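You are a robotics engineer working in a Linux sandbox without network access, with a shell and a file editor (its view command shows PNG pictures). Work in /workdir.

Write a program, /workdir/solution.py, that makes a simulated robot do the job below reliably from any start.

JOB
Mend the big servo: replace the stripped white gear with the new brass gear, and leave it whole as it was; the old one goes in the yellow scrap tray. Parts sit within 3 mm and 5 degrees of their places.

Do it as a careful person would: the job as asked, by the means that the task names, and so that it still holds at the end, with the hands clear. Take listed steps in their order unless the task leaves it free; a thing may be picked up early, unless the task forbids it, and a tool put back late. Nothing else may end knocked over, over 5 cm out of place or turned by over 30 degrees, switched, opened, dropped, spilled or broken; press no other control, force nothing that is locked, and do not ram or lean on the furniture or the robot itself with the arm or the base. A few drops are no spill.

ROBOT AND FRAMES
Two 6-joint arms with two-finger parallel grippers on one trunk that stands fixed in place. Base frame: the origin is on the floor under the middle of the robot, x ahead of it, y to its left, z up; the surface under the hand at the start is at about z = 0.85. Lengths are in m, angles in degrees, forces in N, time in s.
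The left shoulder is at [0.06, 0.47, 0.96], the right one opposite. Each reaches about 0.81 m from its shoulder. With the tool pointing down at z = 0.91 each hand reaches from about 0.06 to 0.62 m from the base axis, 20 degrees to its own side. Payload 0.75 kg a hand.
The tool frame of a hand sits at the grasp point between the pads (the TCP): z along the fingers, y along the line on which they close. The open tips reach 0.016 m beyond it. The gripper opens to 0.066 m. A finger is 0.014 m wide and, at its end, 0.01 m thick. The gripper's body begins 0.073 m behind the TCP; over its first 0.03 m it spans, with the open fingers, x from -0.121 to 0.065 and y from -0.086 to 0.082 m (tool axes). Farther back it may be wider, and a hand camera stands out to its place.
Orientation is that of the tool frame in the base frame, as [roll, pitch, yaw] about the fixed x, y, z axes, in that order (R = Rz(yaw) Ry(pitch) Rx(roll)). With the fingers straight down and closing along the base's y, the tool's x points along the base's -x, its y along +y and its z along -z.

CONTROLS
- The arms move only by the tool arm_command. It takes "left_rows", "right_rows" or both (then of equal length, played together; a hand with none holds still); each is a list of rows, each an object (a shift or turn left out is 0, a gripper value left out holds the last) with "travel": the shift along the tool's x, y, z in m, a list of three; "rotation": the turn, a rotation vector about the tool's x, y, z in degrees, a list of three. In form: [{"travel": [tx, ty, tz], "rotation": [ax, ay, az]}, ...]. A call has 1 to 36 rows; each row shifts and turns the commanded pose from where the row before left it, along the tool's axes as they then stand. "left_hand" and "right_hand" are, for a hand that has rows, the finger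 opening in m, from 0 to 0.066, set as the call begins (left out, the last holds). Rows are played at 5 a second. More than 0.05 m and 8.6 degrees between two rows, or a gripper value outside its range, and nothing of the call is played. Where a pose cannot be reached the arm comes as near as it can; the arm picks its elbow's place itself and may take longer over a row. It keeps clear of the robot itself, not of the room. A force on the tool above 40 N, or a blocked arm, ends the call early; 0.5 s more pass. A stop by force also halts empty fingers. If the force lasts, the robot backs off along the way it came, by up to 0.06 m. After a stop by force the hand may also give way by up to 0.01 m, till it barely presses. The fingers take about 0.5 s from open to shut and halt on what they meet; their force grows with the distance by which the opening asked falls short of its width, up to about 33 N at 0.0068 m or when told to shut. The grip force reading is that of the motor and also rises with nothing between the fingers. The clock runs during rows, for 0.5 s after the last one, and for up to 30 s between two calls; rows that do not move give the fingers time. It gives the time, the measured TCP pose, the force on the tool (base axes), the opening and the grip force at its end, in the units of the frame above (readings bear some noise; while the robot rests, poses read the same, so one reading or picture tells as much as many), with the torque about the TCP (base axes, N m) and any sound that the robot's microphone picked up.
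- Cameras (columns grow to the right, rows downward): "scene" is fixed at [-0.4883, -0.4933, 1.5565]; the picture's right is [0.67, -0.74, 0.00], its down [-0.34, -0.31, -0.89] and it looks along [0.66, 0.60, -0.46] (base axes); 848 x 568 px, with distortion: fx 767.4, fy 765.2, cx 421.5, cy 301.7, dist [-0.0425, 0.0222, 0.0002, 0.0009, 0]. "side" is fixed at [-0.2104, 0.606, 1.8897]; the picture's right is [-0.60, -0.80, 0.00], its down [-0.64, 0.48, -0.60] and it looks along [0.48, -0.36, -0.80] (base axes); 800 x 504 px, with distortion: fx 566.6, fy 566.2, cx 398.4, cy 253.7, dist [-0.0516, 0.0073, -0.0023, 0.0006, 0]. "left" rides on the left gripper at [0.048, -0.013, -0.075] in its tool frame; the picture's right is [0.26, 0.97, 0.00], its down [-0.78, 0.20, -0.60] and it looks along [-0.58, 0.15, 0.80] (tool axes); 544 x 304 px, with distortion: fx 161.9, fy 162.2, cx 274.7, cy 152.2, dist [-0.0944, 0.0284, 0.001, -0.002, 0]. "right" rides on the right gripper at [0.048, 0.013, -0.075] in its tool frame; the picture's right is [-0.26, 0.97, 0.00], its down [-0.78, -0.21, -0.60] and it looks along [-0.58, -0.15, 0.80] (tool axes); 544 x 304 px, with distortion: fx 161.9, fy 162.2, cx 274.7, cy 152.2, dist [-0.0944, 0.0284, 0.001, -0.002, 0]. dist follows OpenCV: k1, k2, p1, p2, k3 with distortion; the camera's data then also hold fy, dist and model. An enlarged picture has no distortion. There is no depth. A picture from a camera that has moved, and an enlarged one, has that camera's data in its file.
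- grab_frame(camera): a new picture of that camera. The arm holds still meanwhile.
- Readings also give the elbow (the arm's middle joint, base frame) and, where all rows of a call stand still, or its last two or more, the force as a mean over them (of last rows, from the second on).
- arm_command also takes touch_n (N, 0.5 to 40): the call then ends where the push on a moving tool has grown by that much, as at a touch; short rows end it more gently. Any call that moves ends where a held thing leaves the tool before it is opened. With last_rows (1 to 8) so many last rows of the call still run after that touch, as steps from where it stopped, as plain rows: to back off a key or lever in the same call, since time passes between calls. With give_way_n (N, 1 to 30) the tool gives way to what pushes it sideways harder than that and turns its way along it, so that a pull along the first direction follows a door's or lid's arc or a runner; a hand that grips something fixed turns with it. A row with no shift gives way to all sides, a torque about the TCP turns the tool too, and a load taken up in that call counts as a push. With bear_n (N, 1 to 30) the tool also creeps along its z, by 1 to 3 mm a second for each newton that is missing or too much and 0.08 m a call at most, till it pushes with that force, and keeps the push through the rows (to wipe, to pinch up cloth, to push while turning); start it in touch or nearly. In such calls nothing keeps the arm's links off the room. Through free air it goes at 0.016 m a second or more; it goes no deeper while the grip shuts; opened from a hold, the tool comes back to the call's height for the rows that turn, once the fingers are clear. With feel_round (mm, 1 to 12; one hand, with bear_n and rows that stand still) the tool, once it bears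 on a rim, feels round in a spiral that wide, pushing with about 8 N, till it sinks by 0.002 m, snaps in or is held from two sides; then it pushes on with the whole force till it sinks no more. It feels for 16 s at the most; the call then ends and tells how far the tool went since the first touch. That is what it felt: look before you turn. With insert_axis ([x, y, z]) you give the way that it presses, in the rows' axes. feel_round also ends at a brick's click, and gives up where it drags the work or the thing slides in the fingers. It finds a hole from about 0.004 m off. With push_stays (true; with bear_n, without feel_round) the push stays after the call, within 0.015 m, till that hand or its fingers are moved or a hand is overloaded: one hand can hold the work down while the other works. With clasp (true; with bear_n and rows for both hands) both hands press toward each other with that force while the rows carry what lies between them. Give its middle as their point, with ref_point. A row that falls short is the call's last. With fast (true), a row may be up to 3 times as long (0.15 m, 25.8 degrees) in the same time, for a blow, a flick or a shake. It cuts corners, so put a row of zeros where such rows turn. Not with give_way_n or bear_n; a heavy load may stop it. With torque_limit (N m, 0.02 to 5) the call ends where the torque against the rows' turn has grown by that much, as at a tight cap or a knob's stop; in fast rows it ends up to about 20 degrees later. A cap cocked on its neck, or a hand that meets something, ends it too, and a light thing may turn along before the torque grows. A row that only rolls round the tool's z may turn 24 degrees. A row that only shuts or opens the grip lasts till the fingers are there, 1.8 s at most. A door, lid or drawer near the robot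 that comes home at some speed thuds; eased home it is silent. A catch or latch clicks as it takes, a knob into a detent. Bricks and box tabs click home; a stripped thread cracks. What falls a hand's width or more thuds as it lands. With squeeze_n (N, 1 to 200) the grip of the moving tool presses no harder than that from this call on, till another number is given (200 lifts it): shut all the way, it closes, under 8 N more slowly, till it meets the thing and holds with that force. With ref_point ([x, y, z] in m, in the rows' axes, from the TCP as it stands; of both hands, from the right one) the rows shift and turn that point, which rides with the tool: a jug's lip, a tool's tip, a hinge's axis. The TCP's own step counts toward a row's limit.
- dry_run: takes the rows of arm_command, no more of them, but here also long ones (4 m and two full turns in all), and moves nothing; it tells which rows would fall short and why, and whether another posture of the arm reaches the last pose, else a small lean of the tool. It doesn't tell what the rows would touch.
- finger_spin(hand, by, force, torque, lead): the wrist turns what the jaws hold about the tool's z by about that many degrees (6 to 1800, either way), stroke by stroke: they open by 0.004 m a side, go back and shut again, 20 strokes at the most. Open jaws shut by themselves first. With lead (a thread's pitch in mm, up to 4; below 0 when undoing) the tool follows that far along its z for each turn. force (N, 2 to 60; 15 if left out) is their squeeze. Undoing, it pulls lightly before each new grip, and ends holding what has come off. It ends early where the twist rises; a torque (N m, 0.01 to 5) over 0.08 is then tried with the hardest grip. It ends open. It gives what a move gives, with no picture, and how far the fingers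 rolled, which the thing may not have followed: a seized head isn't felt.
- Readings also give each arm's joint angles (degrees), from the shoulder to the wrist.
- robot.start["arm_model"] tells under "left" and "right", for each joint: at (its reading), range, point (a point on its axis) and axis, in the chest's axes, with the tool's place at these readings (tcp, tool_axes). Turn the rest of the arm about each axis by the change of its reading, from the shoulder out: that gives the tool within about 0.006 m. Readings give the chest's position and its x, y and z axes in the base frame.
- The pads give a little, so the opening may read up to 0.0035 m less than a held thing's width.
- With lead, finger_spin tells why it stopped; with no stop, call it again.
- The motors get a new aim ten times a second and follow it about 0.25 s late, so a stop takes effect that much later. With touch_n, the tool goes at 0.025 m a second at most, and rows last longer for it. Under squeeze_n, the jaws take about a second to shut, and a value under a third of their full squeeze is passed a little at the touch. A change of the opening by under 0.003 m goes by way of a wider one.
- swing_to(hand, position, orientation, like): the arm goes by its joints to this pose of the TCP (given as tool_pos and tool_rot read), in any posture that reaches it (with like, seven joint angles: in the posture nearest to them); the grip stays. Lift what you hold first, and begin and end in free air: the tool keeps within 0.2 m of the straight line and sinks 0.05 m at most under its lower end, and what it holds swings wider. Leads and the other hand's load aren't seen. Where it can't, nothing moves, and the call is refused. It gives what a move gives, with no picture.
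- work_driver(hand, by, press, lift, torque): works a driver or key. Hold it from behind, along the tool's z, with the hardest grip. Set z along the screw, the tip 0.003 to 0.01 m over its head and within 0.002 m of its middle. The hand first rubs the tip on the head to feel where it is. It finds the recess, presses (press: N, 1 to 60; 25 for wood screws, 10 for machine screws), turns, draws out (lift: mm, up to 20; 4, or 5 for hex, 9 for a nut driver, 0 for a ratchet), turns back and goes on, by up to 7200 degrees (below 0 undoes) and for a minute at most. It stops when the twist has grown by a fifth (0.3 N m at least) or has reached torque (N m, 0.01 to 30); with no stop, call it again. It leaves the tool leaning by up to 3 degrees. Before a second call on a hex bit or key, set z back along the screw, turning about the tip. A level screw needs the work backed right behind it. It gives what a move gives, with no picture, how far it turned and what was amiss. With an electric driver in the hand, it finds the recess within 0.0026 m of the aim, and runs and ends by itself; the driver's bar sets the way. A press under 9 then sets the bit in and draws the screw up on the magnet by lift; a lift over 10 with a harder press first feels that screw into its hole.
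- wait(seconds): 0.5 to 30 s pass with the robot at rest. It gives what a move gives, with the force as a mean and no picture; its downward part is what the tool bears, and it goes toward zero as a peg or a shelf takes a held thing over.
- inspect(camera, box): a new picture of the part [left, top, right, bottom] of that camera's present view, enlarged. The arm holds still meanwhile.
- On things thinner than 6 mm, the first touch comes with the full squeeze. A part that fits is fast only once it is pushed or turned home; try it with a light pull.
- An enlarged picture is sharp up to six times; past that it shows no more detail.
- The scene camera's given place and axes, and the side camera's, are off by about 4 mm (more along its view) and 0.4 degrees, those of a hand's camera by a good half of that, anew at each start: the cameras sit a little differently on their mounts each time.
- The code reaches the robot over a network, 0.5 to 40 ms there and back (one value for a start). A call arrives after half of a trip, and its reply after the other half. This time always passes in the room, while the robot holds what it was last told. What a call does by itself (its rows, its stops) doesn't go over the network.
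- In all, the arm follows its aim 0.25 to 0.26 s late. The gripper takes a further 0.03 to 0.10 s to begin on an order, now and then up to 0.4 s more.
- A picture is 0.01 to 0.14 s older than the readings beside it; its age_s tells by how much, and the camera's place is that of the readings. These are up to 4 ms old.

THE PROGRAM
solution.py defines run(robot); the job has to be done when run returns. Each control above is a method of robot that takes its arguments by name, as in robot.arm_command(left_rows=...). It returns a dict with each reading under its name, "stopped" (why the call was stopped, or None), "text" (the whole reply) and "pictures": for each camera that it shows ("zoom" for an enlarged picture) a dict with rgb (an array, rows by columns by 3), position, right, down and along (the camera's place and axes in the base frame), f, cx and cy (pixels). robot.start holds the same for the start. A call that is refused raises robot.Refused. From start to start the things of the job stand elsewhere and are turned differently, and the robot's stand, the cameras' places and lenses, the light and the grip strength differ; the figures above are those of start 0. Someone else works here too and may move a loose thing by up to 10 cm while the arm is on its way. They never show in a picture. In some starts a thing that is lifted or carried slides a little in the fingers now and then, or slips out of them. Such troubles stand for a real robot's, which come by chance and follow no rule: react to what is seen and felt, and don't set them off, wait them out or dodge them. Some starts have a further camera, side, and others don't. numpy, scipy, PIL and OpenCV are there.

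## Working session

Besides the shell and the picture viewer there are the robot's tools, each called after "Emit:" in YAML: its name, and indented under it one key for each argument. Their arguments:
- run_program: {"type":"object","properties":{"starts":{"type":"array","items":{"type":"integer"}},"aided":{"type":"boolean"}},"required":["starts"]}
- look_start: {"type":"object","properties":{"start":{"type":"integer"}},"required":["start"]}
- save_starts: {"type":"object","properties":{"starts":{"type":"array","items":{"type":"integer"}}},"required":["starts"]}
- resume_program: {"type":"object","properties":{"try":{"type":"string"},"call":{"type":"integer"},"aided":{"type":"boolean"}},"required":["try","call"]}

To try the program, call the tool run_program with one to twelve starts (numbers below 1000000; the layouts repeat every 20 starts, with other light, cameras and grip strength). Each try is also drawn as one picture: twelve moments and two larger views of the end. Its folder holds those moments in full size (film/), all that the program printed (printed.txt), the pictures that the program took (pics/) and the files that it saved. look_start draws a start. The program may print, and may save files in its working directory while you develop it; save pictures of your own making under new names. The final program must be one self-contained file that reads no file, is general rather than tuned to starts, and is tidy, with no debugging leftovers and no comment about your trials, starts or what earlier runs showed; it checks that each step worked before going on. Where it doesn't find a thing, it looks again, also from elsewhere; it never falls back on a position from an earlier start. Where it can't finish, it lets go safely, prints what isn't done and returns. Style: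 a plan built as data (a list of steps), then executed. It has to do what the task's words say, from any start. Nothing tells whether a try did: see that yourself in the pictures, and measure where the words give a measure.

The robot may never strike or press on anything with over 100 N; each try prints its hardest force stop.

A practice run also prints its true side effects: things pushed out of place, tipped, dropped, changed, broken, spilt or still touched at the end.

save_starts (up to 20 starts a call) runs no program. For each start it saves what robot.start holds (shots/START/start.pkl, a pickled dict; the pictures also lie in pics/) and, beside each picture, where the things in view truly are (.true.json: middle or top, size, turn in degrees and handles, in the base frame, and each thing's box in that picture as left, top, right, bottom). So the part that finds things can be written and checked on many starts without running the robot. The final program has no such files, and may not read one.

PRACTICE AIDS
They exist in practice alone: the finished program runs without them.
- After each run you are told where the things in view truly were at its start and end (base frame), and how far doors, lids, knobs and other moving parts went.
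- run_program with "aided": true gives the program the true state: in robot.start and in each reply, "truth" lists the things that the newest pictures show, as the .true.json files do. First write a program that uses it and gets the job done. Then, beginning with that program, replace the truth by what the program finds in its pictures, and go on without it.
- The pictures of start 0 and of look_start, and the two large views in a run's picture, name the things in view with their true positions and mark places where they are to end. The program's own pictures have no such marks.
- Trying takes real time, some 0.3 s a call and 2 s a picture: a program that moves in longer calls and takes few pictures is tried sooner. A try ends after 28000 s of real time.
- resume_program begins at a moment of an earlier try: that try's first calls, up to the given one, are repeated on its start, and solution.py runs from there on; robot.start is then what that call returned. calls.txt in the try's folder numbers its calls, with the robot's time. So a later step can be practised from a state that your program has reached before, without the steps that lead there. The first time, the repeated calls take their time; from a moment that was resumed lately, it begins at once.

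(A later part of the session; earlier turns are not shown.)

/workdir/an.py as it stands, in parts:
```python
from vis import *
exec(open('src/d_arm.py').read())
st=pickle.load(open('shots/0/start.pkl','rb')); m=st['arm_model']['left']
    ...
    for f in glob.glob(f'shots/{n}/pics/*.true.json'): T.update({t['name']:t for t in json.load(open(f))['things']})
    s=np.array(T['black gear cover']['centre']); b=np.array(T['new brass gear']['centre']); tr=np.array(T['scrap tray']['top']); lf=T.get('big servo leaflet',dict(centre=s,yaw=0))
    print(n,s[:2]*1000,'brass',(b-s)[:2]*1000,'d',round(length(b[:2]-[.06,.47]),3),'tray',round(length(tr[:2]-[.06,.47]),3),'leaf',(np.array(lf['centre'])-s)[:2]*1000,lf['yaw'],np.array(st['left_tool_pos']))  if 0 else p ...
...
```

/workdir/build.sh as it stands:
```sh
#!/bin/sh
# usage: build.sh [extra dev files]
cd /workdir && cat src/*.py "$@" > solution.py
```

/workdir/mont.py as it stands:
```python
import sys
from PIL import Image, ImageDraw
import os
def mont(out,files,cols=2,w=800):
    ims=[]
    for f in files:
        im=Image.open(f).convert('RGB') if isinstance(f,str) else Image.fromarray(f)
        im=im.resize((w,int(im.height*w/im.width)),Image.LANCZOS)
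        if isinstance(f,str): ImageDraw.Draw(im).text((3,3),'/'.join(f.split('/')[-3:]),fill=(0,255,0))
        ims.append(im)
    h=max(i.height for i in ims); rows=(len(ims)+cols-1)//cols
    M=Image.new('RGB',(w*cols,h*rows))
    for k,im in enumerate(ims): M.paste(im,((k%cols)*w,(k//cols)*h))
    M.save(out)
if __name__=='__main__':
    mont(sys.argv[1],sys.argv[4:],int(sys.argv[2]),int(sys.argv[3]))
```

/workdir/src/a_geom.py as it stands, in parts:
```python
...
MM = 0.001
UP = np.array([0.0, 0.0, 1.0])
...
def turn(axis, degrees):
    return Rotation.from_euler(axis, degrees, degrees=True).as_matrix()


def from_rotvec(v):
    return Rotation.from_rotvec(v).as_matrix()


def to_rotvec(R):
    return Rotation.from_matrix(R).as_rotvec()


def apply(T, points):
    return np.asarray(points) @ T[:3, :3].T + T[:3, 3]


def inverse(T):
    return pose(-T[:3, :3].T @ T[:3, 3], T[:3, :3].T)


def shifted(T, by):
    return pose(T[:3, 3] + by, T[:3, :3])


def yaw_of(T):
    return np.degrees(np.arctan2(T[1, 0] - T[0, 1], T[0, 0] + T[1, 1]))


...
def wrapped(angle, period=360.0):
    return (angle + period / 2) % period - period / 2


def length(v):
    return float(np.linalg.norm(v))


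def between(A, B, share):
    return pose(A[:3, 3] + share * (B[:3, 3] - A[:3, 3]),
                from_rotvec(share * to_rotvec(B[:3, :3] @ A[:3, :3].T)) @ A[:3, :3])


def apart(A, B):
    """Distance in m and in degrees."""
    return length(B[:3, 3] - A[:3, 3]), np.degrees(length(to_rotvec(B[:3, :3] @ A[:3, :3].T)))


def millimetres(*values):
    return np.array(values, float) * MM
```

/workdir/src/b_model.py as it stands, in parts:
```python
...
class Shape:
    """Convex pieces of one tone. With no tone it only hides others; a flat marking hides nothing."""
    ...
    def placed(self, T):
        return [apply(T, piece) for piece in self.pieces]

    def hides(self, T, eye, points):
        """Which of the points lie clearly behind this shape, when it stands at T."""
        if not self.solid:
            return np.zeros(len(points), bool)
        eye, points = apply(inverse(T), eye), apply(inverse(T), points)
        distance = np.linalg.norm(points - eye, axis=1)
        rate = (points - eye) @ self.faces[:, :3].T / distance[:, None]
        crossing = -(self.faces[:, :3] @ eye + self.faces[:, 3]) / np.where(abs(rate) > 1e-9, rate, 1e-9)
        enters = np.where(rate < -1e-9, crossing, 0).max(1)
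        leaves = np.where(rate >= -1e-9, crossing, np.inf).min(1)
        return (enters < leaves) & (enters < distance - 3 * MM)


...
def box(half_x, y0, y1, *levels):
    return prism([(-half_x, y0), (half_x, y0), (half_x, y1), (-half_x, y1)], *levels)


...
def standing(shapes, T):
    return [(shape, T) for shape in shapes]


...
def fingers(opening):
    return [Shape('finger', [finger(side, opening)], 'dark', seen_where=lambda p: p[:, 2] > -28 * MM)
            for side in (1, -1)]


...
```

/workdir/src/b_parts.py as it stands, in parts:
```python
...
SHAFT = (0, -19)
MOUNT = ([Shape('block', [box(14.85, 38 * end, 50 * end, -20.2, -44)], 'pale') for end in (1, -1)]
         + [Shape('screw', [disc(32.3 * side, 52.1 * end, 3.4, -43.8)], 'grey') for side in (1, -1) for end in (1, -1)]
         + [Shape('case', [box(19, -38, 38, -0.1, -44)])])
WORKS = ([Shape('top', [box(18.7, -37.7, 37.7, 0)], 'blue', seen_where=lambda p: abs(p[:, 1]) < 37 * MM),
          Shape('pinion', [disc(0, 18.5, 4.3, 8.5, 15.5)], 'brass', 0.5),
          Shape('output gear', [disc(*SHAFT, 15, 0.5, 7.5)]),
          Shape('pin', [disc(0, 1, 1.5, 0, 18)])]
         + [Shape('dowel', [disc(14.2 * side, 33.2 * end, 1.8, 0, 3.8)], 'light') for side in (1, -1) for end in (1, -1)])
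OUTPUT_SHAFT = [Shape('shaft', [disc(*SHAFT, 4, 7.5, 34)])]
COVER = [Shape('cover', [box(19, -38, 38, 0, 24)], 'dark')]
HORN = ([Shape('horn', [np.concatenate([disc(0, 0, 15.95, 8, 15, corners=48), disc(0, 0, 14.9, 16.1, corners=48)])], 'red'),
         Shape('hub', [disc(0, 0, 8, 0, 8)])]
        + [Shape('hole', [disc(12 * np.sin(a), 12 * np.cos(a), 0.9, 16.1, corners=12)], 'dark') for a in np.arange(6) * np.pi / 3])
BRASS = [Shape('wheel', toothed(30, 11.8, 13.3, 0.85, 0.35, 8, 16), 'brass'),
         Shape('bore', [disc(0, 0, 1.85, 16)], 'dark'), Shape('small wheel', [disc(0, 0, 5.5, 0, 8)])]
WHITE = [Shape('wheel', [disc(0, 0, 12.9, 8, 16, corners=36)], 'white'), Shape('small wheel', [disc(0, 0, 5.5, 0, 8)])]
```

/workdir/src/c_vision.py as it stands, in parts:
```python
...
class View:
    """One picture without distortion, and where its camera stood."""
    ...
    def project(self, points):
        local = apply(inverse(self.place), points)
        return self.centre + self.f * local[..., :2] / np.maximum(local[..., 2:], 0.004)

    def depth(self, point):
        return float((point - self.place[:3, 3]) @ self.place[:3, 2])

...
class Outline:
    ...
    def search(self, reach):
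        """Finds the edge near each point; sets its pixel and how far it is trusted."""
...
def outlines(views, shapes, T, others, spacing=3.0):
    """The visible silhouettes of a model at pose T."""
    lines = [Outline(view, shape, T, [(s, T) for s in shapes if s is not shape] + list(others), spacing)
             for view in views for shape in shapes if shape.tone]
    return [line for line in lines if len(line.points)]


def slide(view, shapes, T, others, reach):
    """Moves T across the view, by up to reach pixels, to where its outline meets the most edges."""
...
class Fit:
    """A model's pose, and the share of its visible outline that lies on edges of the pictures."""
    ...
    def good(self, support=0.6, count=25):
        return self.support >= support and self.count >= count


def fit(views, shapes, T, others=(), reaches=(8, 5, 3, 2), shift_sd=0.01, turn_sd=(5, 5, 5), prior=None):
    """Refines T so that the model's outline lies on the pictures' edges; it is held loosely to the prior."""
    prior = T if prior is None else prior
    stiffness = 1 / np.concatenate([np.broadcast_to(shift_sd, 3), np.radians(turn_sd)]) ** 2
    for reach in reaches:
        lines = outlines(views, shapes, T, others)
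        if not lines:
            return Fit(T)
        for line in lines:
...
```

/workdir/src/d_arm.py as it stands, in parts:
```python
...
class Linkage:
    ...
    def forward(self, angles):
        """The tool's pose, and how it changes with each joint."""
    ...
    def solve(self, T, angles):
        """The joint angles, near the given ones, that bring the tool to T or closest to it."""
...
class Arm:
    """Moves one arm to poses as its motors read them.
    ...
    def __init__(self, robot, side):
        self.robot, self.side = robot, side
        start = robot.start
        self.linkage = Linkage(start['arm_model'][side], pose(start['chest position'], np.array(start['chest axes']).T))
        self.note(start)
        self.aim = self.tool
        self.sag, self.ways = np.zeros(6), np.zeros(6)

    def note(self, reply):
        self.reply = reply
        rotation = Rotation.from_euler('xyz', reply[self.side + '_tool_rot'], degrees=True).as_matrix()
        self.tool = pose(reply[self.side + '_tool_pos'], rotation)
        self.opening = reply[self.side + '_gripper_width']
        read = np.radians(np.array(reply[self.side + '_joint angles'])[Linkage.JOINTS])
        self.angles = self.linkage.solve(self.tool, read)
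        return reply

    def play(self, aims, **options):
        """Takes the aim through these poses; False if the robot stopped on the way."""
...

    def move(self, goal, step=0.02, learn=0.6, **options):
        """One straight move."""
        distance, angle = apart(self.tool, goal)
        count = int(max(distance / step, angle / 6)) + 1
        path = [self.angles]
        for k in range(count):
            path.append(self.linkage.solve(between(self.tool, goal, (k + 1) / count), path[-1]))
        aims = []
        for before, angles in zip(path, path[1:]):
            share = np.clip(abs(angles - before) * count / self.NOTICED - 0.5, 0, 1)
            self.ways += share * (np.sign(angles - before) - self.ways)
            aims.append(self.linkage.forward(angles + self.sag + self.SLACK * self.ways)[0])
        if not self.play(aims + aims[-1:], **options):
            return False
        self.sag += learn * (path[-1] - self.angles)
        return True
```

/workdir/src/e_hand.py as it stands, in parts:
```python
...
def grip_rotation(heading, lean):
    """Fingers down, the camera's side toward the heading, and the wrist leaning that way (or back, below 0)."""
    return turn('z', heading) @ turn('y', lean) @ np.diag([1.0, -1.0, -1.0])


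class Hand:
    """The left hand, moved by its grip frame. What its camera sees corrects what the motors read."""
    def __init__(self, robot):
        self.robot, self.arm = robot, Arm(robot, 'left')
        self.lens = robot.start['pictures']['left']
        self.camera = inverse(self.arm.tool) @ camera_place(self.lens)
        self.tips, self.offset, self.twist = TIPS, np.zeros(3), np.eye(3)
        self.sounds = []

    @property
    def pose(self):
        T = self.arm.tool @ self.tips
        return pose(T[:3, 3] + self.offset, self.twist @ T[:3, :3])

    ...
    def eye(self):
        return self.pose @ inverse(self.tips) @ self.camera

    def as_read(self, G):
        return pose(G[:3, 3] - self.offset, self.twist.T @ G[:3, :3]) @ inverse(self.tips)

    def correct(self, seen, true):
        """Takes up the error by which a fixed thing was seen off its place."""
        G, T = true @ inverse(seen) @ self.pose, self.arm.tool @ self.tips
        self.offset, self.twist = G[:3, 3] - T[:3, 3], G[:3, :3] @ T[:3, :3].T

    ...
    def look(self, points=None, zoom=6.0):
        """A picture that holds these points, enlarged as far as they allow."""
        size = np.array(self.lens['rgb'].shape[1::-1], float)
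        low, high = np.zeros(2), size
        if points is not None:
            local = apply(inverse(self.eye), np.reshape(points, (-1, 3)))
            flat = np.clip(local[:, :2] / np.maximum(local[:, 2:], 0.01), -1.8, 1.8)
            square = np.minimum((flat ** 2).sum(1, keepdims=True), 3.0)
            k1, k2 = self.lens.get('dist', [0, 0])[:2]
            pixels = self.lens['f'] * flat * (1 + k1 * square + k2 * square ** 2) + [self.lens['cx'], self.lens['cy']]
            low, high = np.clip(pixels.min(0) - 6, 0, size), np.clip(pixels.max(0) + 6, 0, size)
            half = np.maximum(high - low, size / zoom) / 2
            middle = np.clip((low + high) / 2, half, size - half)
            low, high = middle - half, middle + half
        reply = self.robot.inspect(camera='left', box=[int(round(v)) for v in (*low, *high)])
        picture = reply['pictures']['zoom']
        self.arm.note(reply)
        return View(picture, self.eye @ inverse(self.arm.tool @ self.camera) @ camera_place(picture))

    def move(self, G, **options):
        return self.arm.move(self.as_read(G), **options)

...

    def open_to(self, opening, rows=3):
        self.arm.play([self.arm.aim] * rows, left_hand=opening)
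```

```bash
cd /workdir && python - <<'EOF'
s=open('src/e_hand.py').read()
a=s.index("        reply = self.robot.inspect"); b=s.index("    def move(self, G")
s=s[:a]+'''        reply = self.robot.inspect(camera='left', box=[int(round(v)) for v in (*low, *high)])
        return View(reply['pictures']['zoom'], self.eye)

'''+s[b:]
s=s.replace("        self.sounds = []\n","")
s=s.replace("    def open_to(",'''    def swing(self, G, **options):
        return self.arm.swing(self.as_read(G), **options)

    def open_to(''')
open('src/e_hand.py','w').write(s)
s=open('src/d_arm.py').read()
a=s.index("    def move(self, goal")
s=s[:a]+'''    def follow(self, path, learn, **options):
        """Takes the joints through these angles."""
        aims = []
        for before, angles in zip([self.angles, *path], path):
            share = np.clip(abs(angles - before) * len(path) / self.NOTICED - 0.5, 0, 1)
            self.ways += share * (np.sign(angles - before) - self.ways)
            aims.append(self.linkage.forward(angles + self.sag + self.SLACK * self.ways)[0])
        if not self.play(aims + aims[-1:], **options):
            return False
        self.sag += learn * np.clip(path[-1] - self.angles, -0.03, 0.03)
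        return True

    def move(self, goal, step=0.02, learn=0.6, **options):
        """One straight move."""
        distance, angle = apart(self.tool, goal)
        count = int(max(distance / step, angle / 6)) + 1
        path = [self.angles]
        for k in range(count):
            path.append(self.linkage.solve(between(self.tool, goal, (k + 1) / count), path[-1]))
        return self.follow(path[1:], learn, **options)

    def posture(self, goal):
        """The joint angles for a pose, with the elbow up and the wrist untwisted; None if out of reach."""
        out = goal[:2, 3] - self.linkage.points[0, :2]
        bearing = np.degrees(np.arctan2(out[1], out[0]))
        roll = wrapped(np.degrees(np.arctan2(-goal[0, 1], goal[1, 1])) - bearing)
        angles = self.linkage.solve(goal, np.radians([-bearing, 25, 70, 0, 85, np.clip(roll, -170, 170)]))
        return angles if apart(self.linkage.forward(angles)[0], goal)[0] < 1 * MM else None

    def swing(self, goal, **options):
        """A long move by the joints, which never sinks below the line between its ends."""
        end = self.posture(goal)
        if end is None:
            return False
        count = int(max(apart(self.tool, goal)[0] / 0.025, np.degrees(abs(end - self.angles).max()) / 7)) + 1
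        path = []
        for share in np.arange(1, count + 1) / count:
            angles = self.angles + share * (end - self.angles)
            T = self.linkage.forward(angles)[0]
            lack = between(self.tool, goal, share)[2, 3] - T[2, 3]
            path.append(self.linkage.solve(shifted(T, UP * lack), angles) if lack > 0 else angles)
        return self.follow(path, 0.6, **options)


'''
s=s.replace("        self.reply = reply\n","        self.reply = reply\n        self.heard += [line for line in reply['text'].split('\\n') if line.startswith('heard')]\n")
s=s.replace("        self.robot, self.side = robot, side\n","        self.robot, self.side, self.heard = robot, side, []\n")
open('src/d_arm.py','w').write(s)
s=open('src/b_model.py').read()
s=s.replace("    def hides(self",'''    def moved(self, T):
        seen_where = self.seen_where and (lambda points: self.seen_where(apply(inverse(T), points)))
        return Shape(self.name, self.placed(T), self.tone, self.weight, seen_where)

    def hides(self''')
open('src/b_model.py','w').write(s)
s=open('src/c_vision.py').read()
s+='''def corners_of(shapes, T):
    return np.concatenate([piece for shape in shapes for piece in shape.placed(T)])


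def locate(view, shapes, T, others, within, turn_sd=(5, 5, 5), enough=0.9):
    """Fits a model that may stand up to within from T, from several first guesses if need be."""
    reach = max(int(within * view.f / view.depth(T[:3, 3])), 4)
    leans = [np.zeros(3), *(np.eye(3) * turn_sd * 0.7), *(np.eye(3) * turn_sd * -0.7)]
    best = Fit(T)
    for lean in leans:
        guess = slide(view, shapes, pose(T[:3, 3], from_rotvec(np.radians(lean)) @ T[:3, :3]), others, reach)
        found = fit([view], shapes, guess, others, (10, 7, 5, 3, 2), within, turn_sd, prior=T)
        if found.support * found.count > best.support * best.count:
            best = found
        if best.good(enough):
            break
    return best


'''
open('src/c_vision.py','w').write(s)
EOF
cat > src/g_job.py <<'EOF'
# ---------------------------------------------------------------- the job

class Trouble(Exception):
    """A step did not work out."""


class Part:
    """A loose part: its model, its seat on the servo and how it is gripped there."""

    def __init__(self, name, shapes, seat, entry, pinch, heading, lean, width):
        self.name, self.shapes, self.seat = name, shapes, pose(millimetres(*seat))
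        self.entry, self.pinch, self.width = entry * MM, millimetres(*pinch), width * MM
        self.heading, self.lean = heading, lean
        self.where, self.pose, self.in_hand = 'servo', None, None


class Job:
    def __init__(self, robot):
        self.robot, self.hand = robot, Hand(robot)
        self.servo = None
        self.horn = Part('horn', HORN, (*SHAFT, 26.5), 8, (0, 0, 7), -90, -10, 31)
        self.cover = Part('cover', COVER, (0, 0, 0), 12, (0, -12, 12), -90, -10, 37.5)
        self.white = Part('white gear', WHITE, (0, 1, 0), 19, (0, 0, 7), 90, 20, 25)
        self.brass = Part('brass gear', BRASS, (0, 1, 0), 19, (0, 0, 7), 90, 20, 26)
        self.brass.where = 'bench'
        self.parts = [self.horn, self.cover, self.white, self.brass]

    # ---- looking

    def calibrate(self):
        hand = self.hand
        shapes = fingers(hand.arm.opening)
        view = hand.look(corners_of(shapes, hand.pose), 2)
        found = locate(view, shapes, hand.pose, [], 8 * MM, (0.1, 0.1, 0.1), 0.8)
        dev('fingers', view, shapes, hand.pose, [], found)
        hand.tips = hand.tips @ inverse(hand.pose) @ found.T

    def servo_model(self):
        shapes = list(MOUNT)
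        if self.cover.where != 'servo':
            shapes += WORKS
        if self.horn.where != 'servo':
            shapes += OUTPUT_SHAFT
        for part in self.parts:
            if part.where == 'servo' and (part in (self.horn, self.cover) or self.cover.where != 'servo'):
                shapes += [Shape(s.name, s.placed(part.seat)) if part in (self.white, self.brass) else s.moved(part.seat)
                           for s in part.shapes if s.name not in ('hole', 'bore')]
        return shapes

    def held_shapes(self):
        return [pair for part in self.parts if part.where == 'hand'
                for pair in standing(part.shapes, self.hand.pose @ part.in_hand)]

    def see_servo(self, within=3 * MM, turn_sd=1.0):
        """Looks at the servo and corrects the hand's pose by it."""
        hand, shapes = self.hand, self.servo_model()
        end = np.sign(apply(inverse(self.servo), hand.eye[:3, 3])[1] + 10 * MM)
        view = hand.look(apply(self.servo, np.concatenate([box(36, 0, 56 * end, -44), box(19, -30 * end, 0, 0, 30)])), 3)
        others = hand.shapes() + self.held_shapes()
        found = locate(view, shapes, self.servo, others, within, np.full(3, turn_sd), 0.8)
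        dev('servo', view, shapes, self.servo, others, found)
        hand.correct(found.T, self.servo)
        return view

    def see_part(self, part, T, within=3 * MM, turn_sd=(3, 3, 5)):
        hand = self.hand
        corners = corners_of(part.shapes, T)
        view = hand.look(np.concatenate([corners + within, corners - within]))
        others = hand.shapes()
        if part is self.brass:
            tries = [locate(view, part.shapes, T @ pose(rotation=turn('z', a)), others, within, turn_sd, 0.0) for a in (0, 4, -4)]
            found = max(tries, key=lambda f: f.support * f.count)
        else:
            found = locate(view, part.shapes, T, others, within, turn_sd, 0.7)
        dev(part.name, view, part.shapes, T, others, found)
        return found

    def see_held(self, part):
        found = self.see_part(part, self.hand.pose @ part.in_hand)
        part.in_hand = inverse(self.hand.pose) @ found.T

    def offset(self, part):
        """Where the held part stands against its seat."""
        return inverse(self.servo @ part.seat) @ self.hand.pose @ part.in_hand

    # ---- moving

    def rise(self, height):
        hand = self.hand
        lack = self.servo[2, 3] + height - hand.pose[2, 3]
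        if lack > 2 * MM:
            hand.move(shifted(hand.pose, UP * lack))

    def take_off(self, part):
        hand = self.hand
        T = self.servo @ part.seat
        G = T @ pose(part.pinch, grip_rotation(part.heading, part.lean))
        opening = part.width + 16 * MM
        hand.swing(shifted(G, UP * 0.04), left_hand=opening)
        self.see_servo(8 * MM, 2.0)
        hand.reach(shifted(G, UP * 0.015), 1.5 * MM)
        self.see_servo()
        hand.reach(G, 0.6 * MM, 6)
        self.see_servo()
        hand.reach(G, 0.6 * MM, 3) if apart(G, hand.pose)[0] > 1.5 * MM else None
        hand.open_to(0, 4)
        part.where, part.in_hand = 'hand', inverse(hand.pose) @ T
        say('gripped', part.name, hand.arm.opening, desc(inverse(G) @ hand.pose))
        self.see_servo(); self.see_held(part); say('  seated offset', desc(self.offset(part)))
        G = hand.pose
        for height in np.arange(3 * MM, part.entry + 8 * MM, 3 * MM):
            hand.move(shifted(G, UP * height), learn=0.4)
            say('  pull', desc(self.offset(part)), hand.arm.reply['left_wrist_force'], hand.arm.heard); hand.arm.heard.clear()
        self.see_servo(); self.see_held(part); say('  lifted offset', desc(self.offset(part)))
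        self.rise(36 * MM + 12 * MM + part.pinch[2])

    def set_down(self, part, T):
        hand = self.hand
        G = T @ inverse(part.in_hand)
        hand.swing(pose([*G[:2, 3], hand.pose[2, 3]], G[:3, :3]))
        hand.reach(shifted(G, UP * 0.012), 2 * MM)
        hand.move(shifted(G, -UP * 0.003), step=0.005, learn=0)
        say('set down', desc(inverse(T) @ hand.pose @ part.in_hand))
        hand.open_to(part.width + 14 * MM)
        part.where, part.pose = 'bench', T
        hand.move(shifted(hand.pose, UP * 0.02), step=0.007)
        self.rise(55 * MM)

    def pick_up(self, part, heading):
        hand = self.hand
        R = grip_rotation(heading, part.lean)
        grip = lambda: pose(apply(part.pose, part.pinch), R if part is not self.cover else part.pose[:3, :3] @ grip_rotation(part.heading, part.lean))
        hand.swing(pose([*grip()[:2, 3], self.servo[2, 3] + 55 * MM], R), left_hand=part.width + 18 * MM)
        for height, within in ((0.045, 12 * MM), (0.015, 5 * MM)):
            hand.reach(shifted(grip(), UP * height), 2 * MM)
            part.pose = self.see_part(part, part.pose, within, (2, 2, 10)).T
            say('  seen', part.name, desc(inverse(self.servo) @ part.pose))
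        hand.reach(grip(), 0.7 * MM, 6)
        hand.open_to(0, 4)
        part.where, part.in_hand = 'hand', inverse(hand.pose) @ part.pose
        say('picked', part.name, hand.arm.opening, desc(part.in_hand))
        hand.move(shifted(hand.pose, UP * 0.02), step=0.007)
        self.see_held(part); say('  in hand', desc(part.in_hand))
        self.rise(36 * MM + 12 * MM + part.pinch[2])

    def put_on(self, part):
        hand = self.hand
        seat = self.servo @ part.seat
        if part is self.brass:
            wanted = self.servo @ pose(rotation=grip_rotation(part.heading, part.lean)) @ part.in_hand
            part.seat = part.seat @ pose(rotation=turn('z', yaw_of(inverse(seat) @ wanted)))
            seat = self.servo @ part.seat
        at = lambda height: shifted(seat, UP * height) @ inverse(part.in_hand)
        hand.swing(pose([*at(0)[:2, 3], hand.pose[2, 3]], at(0)[:3, :3]))
        self.see_servo(8 * MM, 2.0); self.see_held(part)
        hand.reach(at(hand.pose[2, 3] - at(0)[2, 3]), 1.5 * MM)
        hand.reach(at(part.entry + 5 * MM), 0.7 * MM)
        self.see_servo(); self.see_held(part)
        hand.reach(at(part.entry + 3 * MM), 0.4 * MM, 6)
        height, stuck = part.entry + 3 * MM, 0
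        for step in range(25):
            before = self.offset(part)[2, 3]
            hand.move(at(before - 2.5 * MM), learn=0.5)
            self.see_servo(); self.see_held(part)
            say('  down', desc(self.offset(part)), hand.arm.reply['left_wrist_force'], hand.arm.heard); hand.arm.heard.clear()
            stuck = stuck + 1 if self.offset(part)[2, 3] > before - 0.5 * MM else 0
            if stuck >= 5:
                break
        hand.open_to(part.width + 14 * MM)
        part.where = 'servo'
        say('  let go', hand.arm.heard, desc(inverse(seat) @ hand.pose @ part.in_hand))
        hand.move(shifted(hand.pose, UP * 0.02), step=0.007)
        self.see_servo(); say('  stands', desc(inverse(seat) @ self.see_part(part, seat).T))
        self.rise(60 * MM)


EOF
cat > devtools.py <<'EOF'
import pickle as _pickle
np.set_printoptions(precision=2,suppress=True,linewidth=200,sign=' ',floatmode='fixed')
_n=[0]
def desc(T): return f"{T[:3,3]*1000} {np.degrees(to_rotvec(T[:3,:3]))}"
def say(*a): print(*a)
def dev(tag,view,shapes,T,others,found):
    _n[0]+=1
    pack=lambda s:(s.name,s.pieces,s.tone,s.weight)
    with open('fits.pkl','ab') as f:
        _pickle.dump(dict(n=_n[0],tag=tag,rgb=view.rgb.astype(np.uint8),f=view.f,centre=view.centre,place=view.place,shapes=[pack(s) for s in shapes],prior=T,others=[(pack(s),U) for s,U in others],T=found.T,support=found.support,count=found.count,shares=found.shares),f)
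    print(f'    #{_n[0]} {tag} {found.support:.2f} n{found.count} e{found.error:.2f} d',desc(inverse(T)@found.T))
EOF
cat > t.py <<'EOF'
def run(robot):
    T={t['name']:t for t in robot.start['truth']}
    cov=np.array(T['black gear cover']['centre']); br=np.array(T['new brass gear']['centre']); tray=np.array(T['scrap tray']['top'])
    j=Job(robot); h=j.hand; b=Arm(robot,'right')
    b.move(pose([0.3,-0.45,1.16],b.tool[:3,:3]))
    j.servo=pose(cov-[0,0,.012])
    h.move(pose([*h.pose[:2,3],1.13],h.pose[:3,:3]))
    h.swing(pose(cov+[0,-0.01,0.11],grip_rotation(-90,-20)))
    j.calibrate(); j.see_servo(.02,4.)
    j.take_off(j.horn); j.set_down(j.horn,j.servo@pose(millimetres(80,-50,-50)))
    j.take_off(j.cover); j.set_down(j.cover,j.servo@pose(millimetres(82,25,-50)))
    j.take_off(j.white)
    out=tray[:2]-[.06,.47]; head=np.degrees(np.arctan2(-out[1],-out[0]))
    for lean in range(20,60,5):
        R=grip_rotation(head,lean); q=h.arm.posture(h.as_read(pose(tray+[0,0,.09],R)))
        if q is not None and q[2]>.55: break
    h.swing(pose(tray+[0,0,.09],R)); h.reach(pose(tray+[0,0,.025],R),.002); h.move(pose(tray+[0,0,.009],R),step=.005,learn=0); h.open_to(.036); j.white.where='tray'
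    h.move(pose(tray+[0,0,.1],R))
    j.brass.pose=pose(br-[0,0,.008]); out=br[:2]-[.06,.47]
    j.pick_up(j.brass,np.degrees(np.arctan2(-out[1],-out[0])))
    j.put_on(j.brass)
    j.pick_up(j.cover,-90); j.put_on(j.cover)
    j.pick_up(j.horn,-90); j.put_on(j.horn)
EOF
./build.sh devtools.py t.py
cat > vis.py <<'EOF'
import pickle,glob,json,sys,os
for f in sorted(glob.glob('/workdir/src/*.py')): exec(open(f).read())
from mont import mont
np.set_printoptions(precision=2,suppress=True,linewidth=200,sign=' ',floatmode='fixed')
def desc(T): return f"{T[:3,3]*1000} {np.degrees(to_rotvec(T[:3,:3]))}"
def truth(n):
    T={}
    for f in glob.glob(f'/workdir/shots/{n%20}/pics/*.true.json'): T.update({t['name']:t for t in json.load(open(f))['things']})
    return T
def fits(run):
    out=[]
    with open(sorted(glob.glob(f'/workdir/runs/{run}*/fits.pkl'))[-1],'rb') as f:
        while True:
            try: d=pickle.load(f)
            except EOFError: return {d['n']:d for d in out}
            d['view']=View(dict(rgb=d['rgb'],f=d['f'],cx=d['centre'][0],cy=d['centre'][1]),d['place']); out.append(d)
def unpack(d):
    known={s.name:s.seen_where for s in WORKS+fingers(.05)}
    return [Shape(*s,known.get(s[0])) for s in d['shapes']],[(Shape(*s),U) for s,U in d['others']]
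def draw(view,shapes,T,others=(),k=2,im=None,label=''):
    if im is None: im=cv2.resize(view.rgb.astype(np.uint8),None,fx=k,fy=k,interpolation=cv2.INTER_CUBIC)
    P=lambda p:tuple(np.round(((p+.5)*k-.5)*16).astype(int))
    for s in shapes:
        if s.tone: continue
        h=cv2.convexHull(np.clip(view.project(np.concatenate(s.placed(T))),-3000,3000).astype(np.float32))[:,0]
        if s.name!='case':
            for a,b in zip(h,np.roll(h,-1,0)): cv2.line(im,P(a),P(b),(255,0,255),1,cv2.LINE_AA,4)
    for o in outlines([view],shapes,T,others):
        o.search(2)
        for p,f,t in zip(o.pixels,o.found,o.trust):
            cv2.circle(im,P(p),20,(0,255,0) if t>.2 and length(p-f)<1.2 else (255,255,0),-1,cv2.LINE_AA,4)
    cv2.putText(im,label,(8,30),0,1,(0,255,255),2)
    return im
def show(run,ns,cols=3,w=600):
    F=fits(run); ims=[]
    for n in ns:
        d=F[n]; sh,ot=unpack(d); ims.append(draw(d['view'],sh,d['T'],ot,label=f"{n} {d['tag']} {d['support']:.2f}"))
    mont('/workdir/v/a.png',ims,cols,w)
def bundle(items,build,P,free,iters=(5,3,2,2),verbose=True):
    """items: dict(view,T,key,block); build(P,key)->shapes. joint fit of poses and dims"""
    for reach in iters:
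        A=np.zeros((len(free),len(free)));b=np.zeros(len(free));tot=[];cache={}
        for it in items:
            if it['key'] not in cache: cache[it['key']]=build(P,it['key']),[build({**P,k:P[k]+.02},it['key']) for k in free]
            sh,alts=cache[it['key']]; bl=it.get('block',())
            it['fit']=F=fit([it['view']],sh,it['T'],bl,reaches=(reach,),turn_sd=it.get('turn_sd',(5,5,5)),shift_sd=it.get('shift_sd',.01),prior=it.get('prior')); it['T']=T=F.T; v=it['view']
            Js=[];gs=[];ws=[]
            for o in outlines([v],sh,T,bl):
                o.search(reach); i=[s is o.shape for s in sh].index(True)
                V=np.concatenate(o.shape.pieces); px=v.project(apply(T,o.points))
                cols=[];segs=[];off=0
                for pc in o.shape.pieces:
                    h=cv2.convexHull(v.project(apply(T,pc)).astype(np.float32),returnPoints=False)[:,0]+off; off+=len(pc)
                    segs.append(np.stack([h,np.roll(h,-1)],1))
                segs=np.concatenate(segs); a=V[segs[:,0]];d=V[segs[:,1]]-a
                t=np.clip(np.einsum('psk,sk->ps',o.points[:,None]-a,d)/((d*d).sum(1)+1e-18),0,1)
                j=np.argmin(np.linalg.norm(o.points[:,None]-a-t[...,None]*d,axis=-1),1); t=t[np.arange(len(j)),j][:,None]
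                for al in alts:
                    D=np.concatenate(al[i].pieces)-V; dp=D[segs[j,0]]*(1-t)+D[segs[j,1]]*t
                    cols.append(((v.project(apply(T,o.points+dp))-px)*o.normals).sum(1)/.02)
                for e in np.eye(6)*1e-5:
                    T2=pose(T[:3,3]+e[:3],from_rotvec(e[3:])@T[:3,:3]); cols.append(((v.project(apply(T2,o.points))-px)*o.normals).sum(1)/1e-5)
                g=((o.found-px)*o.normals).sum(1); Js.append(np.array(cols).T); gs.append(g); ws.append(o.trust*o.shape.weight/(1+(g/(reach*.4))**2)**2)
            if not Js: continue
            J=np.concatenate(Js);g=np.concatenate(gs);w=np.concatenate(ws); n=len(free)
            H=J.T@(J*w[:,None]); r=J.T@(w*g); K=np.r_[[1/it.get('shift_sd',.03)**2]*3,1/np.radians(it.get('turn_sd',(5,5,5)))**2]; Hpp=H[n:,n:]+np.diag(K)
            if it.get('prior') is not None: U=it['prior']; r[n:]-=K*np.r_[T[:3,3]-U[:3,3],to_rotvec(T[:3,:3]@U[:3,:3].T)]
            A+=H[:n,:n]-H[:n,n:]@np.linalg.solve(Hpp,H[n:,:n]); b+=r[:n]-H[:n,n:]@np.linalg.solve(Hpp,r[n:]); tot.append((F.support,F.error))
        d=np.linalg.solve(A+np.eye(len(free))*.5,b)
        for k,x in zip(free,d): P[k]+=x
        if verbose: print(reach,np.mean(tot,0),{k:round(float(P[k]),2) for k in free})
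    return P
EOF
python -c "from vis import *"
```

```text
(no output)
```

Emit:
run_program:
  starts: [1]
  aided: true

```text
start 1: the program ran to its end; ended at 264 s after 247 calls; force stops 0; side effects: none; picture: runs/017_start1/film.png
truly, at the start (base frame, m): new brass gear middle [0.341, -0.022, 0.858], turned -106.0 degrees; black gear cover middle [0.305, 0.08, 0.912], turned -90.0 degrees; red servo horn middle [0.305, 0.061, 0.934], turned -90.0 degrees; scrap tray top [0.295, -0.15, 0.854], turned -90.0 degrees; yellow scrap tray middle [0.295, -0.15, 0.862], turned -90.0 degrees; aa battery middle [0.37, -0.34, 0.857], turned -77.0 degrees; big servo leaflet middle [0.335, 0.462, 0.983], turned -89.0 degrees; camera tripod middle [0.705, 0.062, 1.115], turned -39.0 degrees; wire cutters handle middle [0.552, 0.084, 0.856], turned to -0.0 degrees (shut 0.0, open 22.0); wire cutters middle [0.553, 0.052, 0.855], turned -21.0 degrees; tripod pan head middle [0.665, 0.094, 1.398], turned to -0.0 degrees (shut -180.0, open 180.0)
truly, at the end (base frame, m): new brass gear middle [0.311, 0.078, 0.918], turned -125.0 degrees; black gear cover middle [0.309, 0.08, 0.918], turned -101.0 degrees; red servo horn middle [0.264, -0.01, 0.858], turned -169.0 degrees; stripped white gear middle [0.293, -0.154, 0.862], turned -69.0 degrees; scrap tray top [0.295, -0.15, 0.854], turned -90.0 degrees; yellow scrap tray middle [0.295, -0.15, 0.862], turned -90.0 degrees; wire cutters middle [0.553, 0.052, 0.855], turned -21.0 degrees; wire cutters handle middle [0.552, 0.084, 0.856], turned to -0.0 degrees (shut 0.0, open 22.0); aa battery middle [0.37, -0.34, 0.857], turned -77.0 degrees; camera tripod middle [0.705, 0.062, 1.115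], turned -39.0 degrees; big servo leaflet middle [0.335, 0.462, 0.983], turned -89.0 degrees
truly, parts that move: wire cutters handle turns from 0 (shut) to 22 (open) degrees: -0 at the start, -0 to -0 on the way, -0 at the end; tripod pan head turns from -180 (shut) to 180 (open) degrees: -0 at the start, -0 to -0 on the way, -0 at the end
, -5.9, 11.9] []
  let go [] [-0.11  2.11  6.94] [ 0.62  0.15 -0.17]
    #76 servo 0.35 n108 e0.58 d [ 0.72 -0.49  0.22] [ 0.15  0.86 -0.40]
    #77 cover 0.73 n188 e0.30 d [ 2.58 -0.84  6.39] [ 2.68 -2.84 -8.61]
  stands [ 2.58 -0.84  6.39] [ 2.68 -2.84 -8.61]
    #78 horn 0.74 n170 e0.39 d [ 0.09  0.33  0.81] [ 0.67 -1.40  0.92]
  seen horn [ 80.09 -49.67 -49.19] [ 0.67 -1.40  0.92]
    #79 horn 0.76 n214 e0.33 d [-0.18 -0.18  0.41] [-0.30 -0.19  1.26]
  seen horn [ 79.91 -49.85 -48.79] [ 0.35 -1.60  2.18]
picked horn 0.0305 [-1.01 -0.43  5.88] [-118.76  123.22   -8.81]
    #80 horn 0.71 n199 e0.31 d [-0.19  0.22 -0.14] [ 0.54  0.31 -0.79]
  in hand [-1.24 -0.23  5.99] [-119.45  122.33   -9.79]
    #81 servo 0.46 n107 e0.54 d [-0.27 -0.73 -0.12] [ 2.30 -1.98 -0.72]
    #82 horn 0.73 n210 e0.36 d [-0.12 -0.05  0.11] [-0.03  0.85 -0.67]
    #83 servo 0.43 n103 e0.49 d [-0.63 -0.62  2.55] [ 0.86  0.53  1.54]
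    #84 horn 0.70 n201 e0.38 d [-0.05  0.08 -0.03] [ 0.46  0.32  1.38]
    #85 servo 0.43 n102 e0.35 d [ 0.45  0.00 -0.48] [ 0.37  0.46 -0.29]
    #86 horn 0.68 n195 e0.35 d [-0.01  0.02  0.01] [ 0.12  0.01 -0.08]
  down [-0.26 -0.68  8.13] [-0.60 -0.38  0.21] [3.4, -5.8, 5.8] []
    #87 servo 0.45 n105 e0.41 d [-0.12  0.14 -0.42] [-0.06 -0.02 -0.04]
    #88 horn 0.67 n192 e0.33 d [-0.02 -0.01  0.02] [-0.01  0.11 -0.12]
  down [-0.51 -0.27  7.70] [-0.24 -0.06  0.10] [-11.1, 15.2, -3.4] []
    #89 servo 0.43 n104 e0.42 d [-0.03 -0.16 -0.24] [ 0.02  0.03  0.01]
    #90 horn 0.69 n196 e0.35 d [ 0.01  0.00 -0.00] [-0.01 -0.05  0.05]
  down [-0.14 -0.52  7.95] [-0.24 -0.16 -0.26] [-12.1, 15.0, -2.7] []
    #91 servo 0.41 n99 e0.43 d [ 0.39 -0.04 -0.06] [ 0.05  0.10 -0.03]
    #92 horn 0.71 n205 e0.34 d [-0.01  0.02  0.02] [ 0.11  0.04 -0.16]
  down [ 0.02 -0.69  8.14] [-0.09 -0.22 -0.19] [-2.9, 2.8, 5.6] []
    #93 servo 0.39 n94 e0.50 d [ 0.05 -0.02 -0.33] [ 0.23 -0.62 -0.46]
    #94 horn 0.69 n198 e0.32 d [-0.01  0.03  0.06] [ 0.12 -0.02  0.17]
  down [ 0.83 -0.82  8.52] [-0.31  0.40  0.63] [3.2, -6.1, 13.1] []
    #95 servo 0.35 n88 e0.49 d [-0.26 -0.10 -0.27] [ 0.16 -0.23  0.02]
    #96 horn 0.69 n200 e0.41 d [-0.09  0.49  0.23] [ 2.33  0.67 -1.19]
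  down [ 1.20 -1.13  8.79] [ 1.68  0.86 -1.21] [6.6, -8.8, 15.0] []
  let go [] [ 1.20  0.67  3.94] [ 2.29  0.85 -1.28]
    #97 servo 0.29 n119 e0.46 d [-0.06 -0.44  2.67] [ 0.00  0.71  0.29]
    #98 horn 0.05 n16 e0.54 d [-1.97  0.55  1.31] [-0.10 -0.45  0.91]
  stands [-1.97  0.55  1.31] [-0.10 -0.45  0.91]
```

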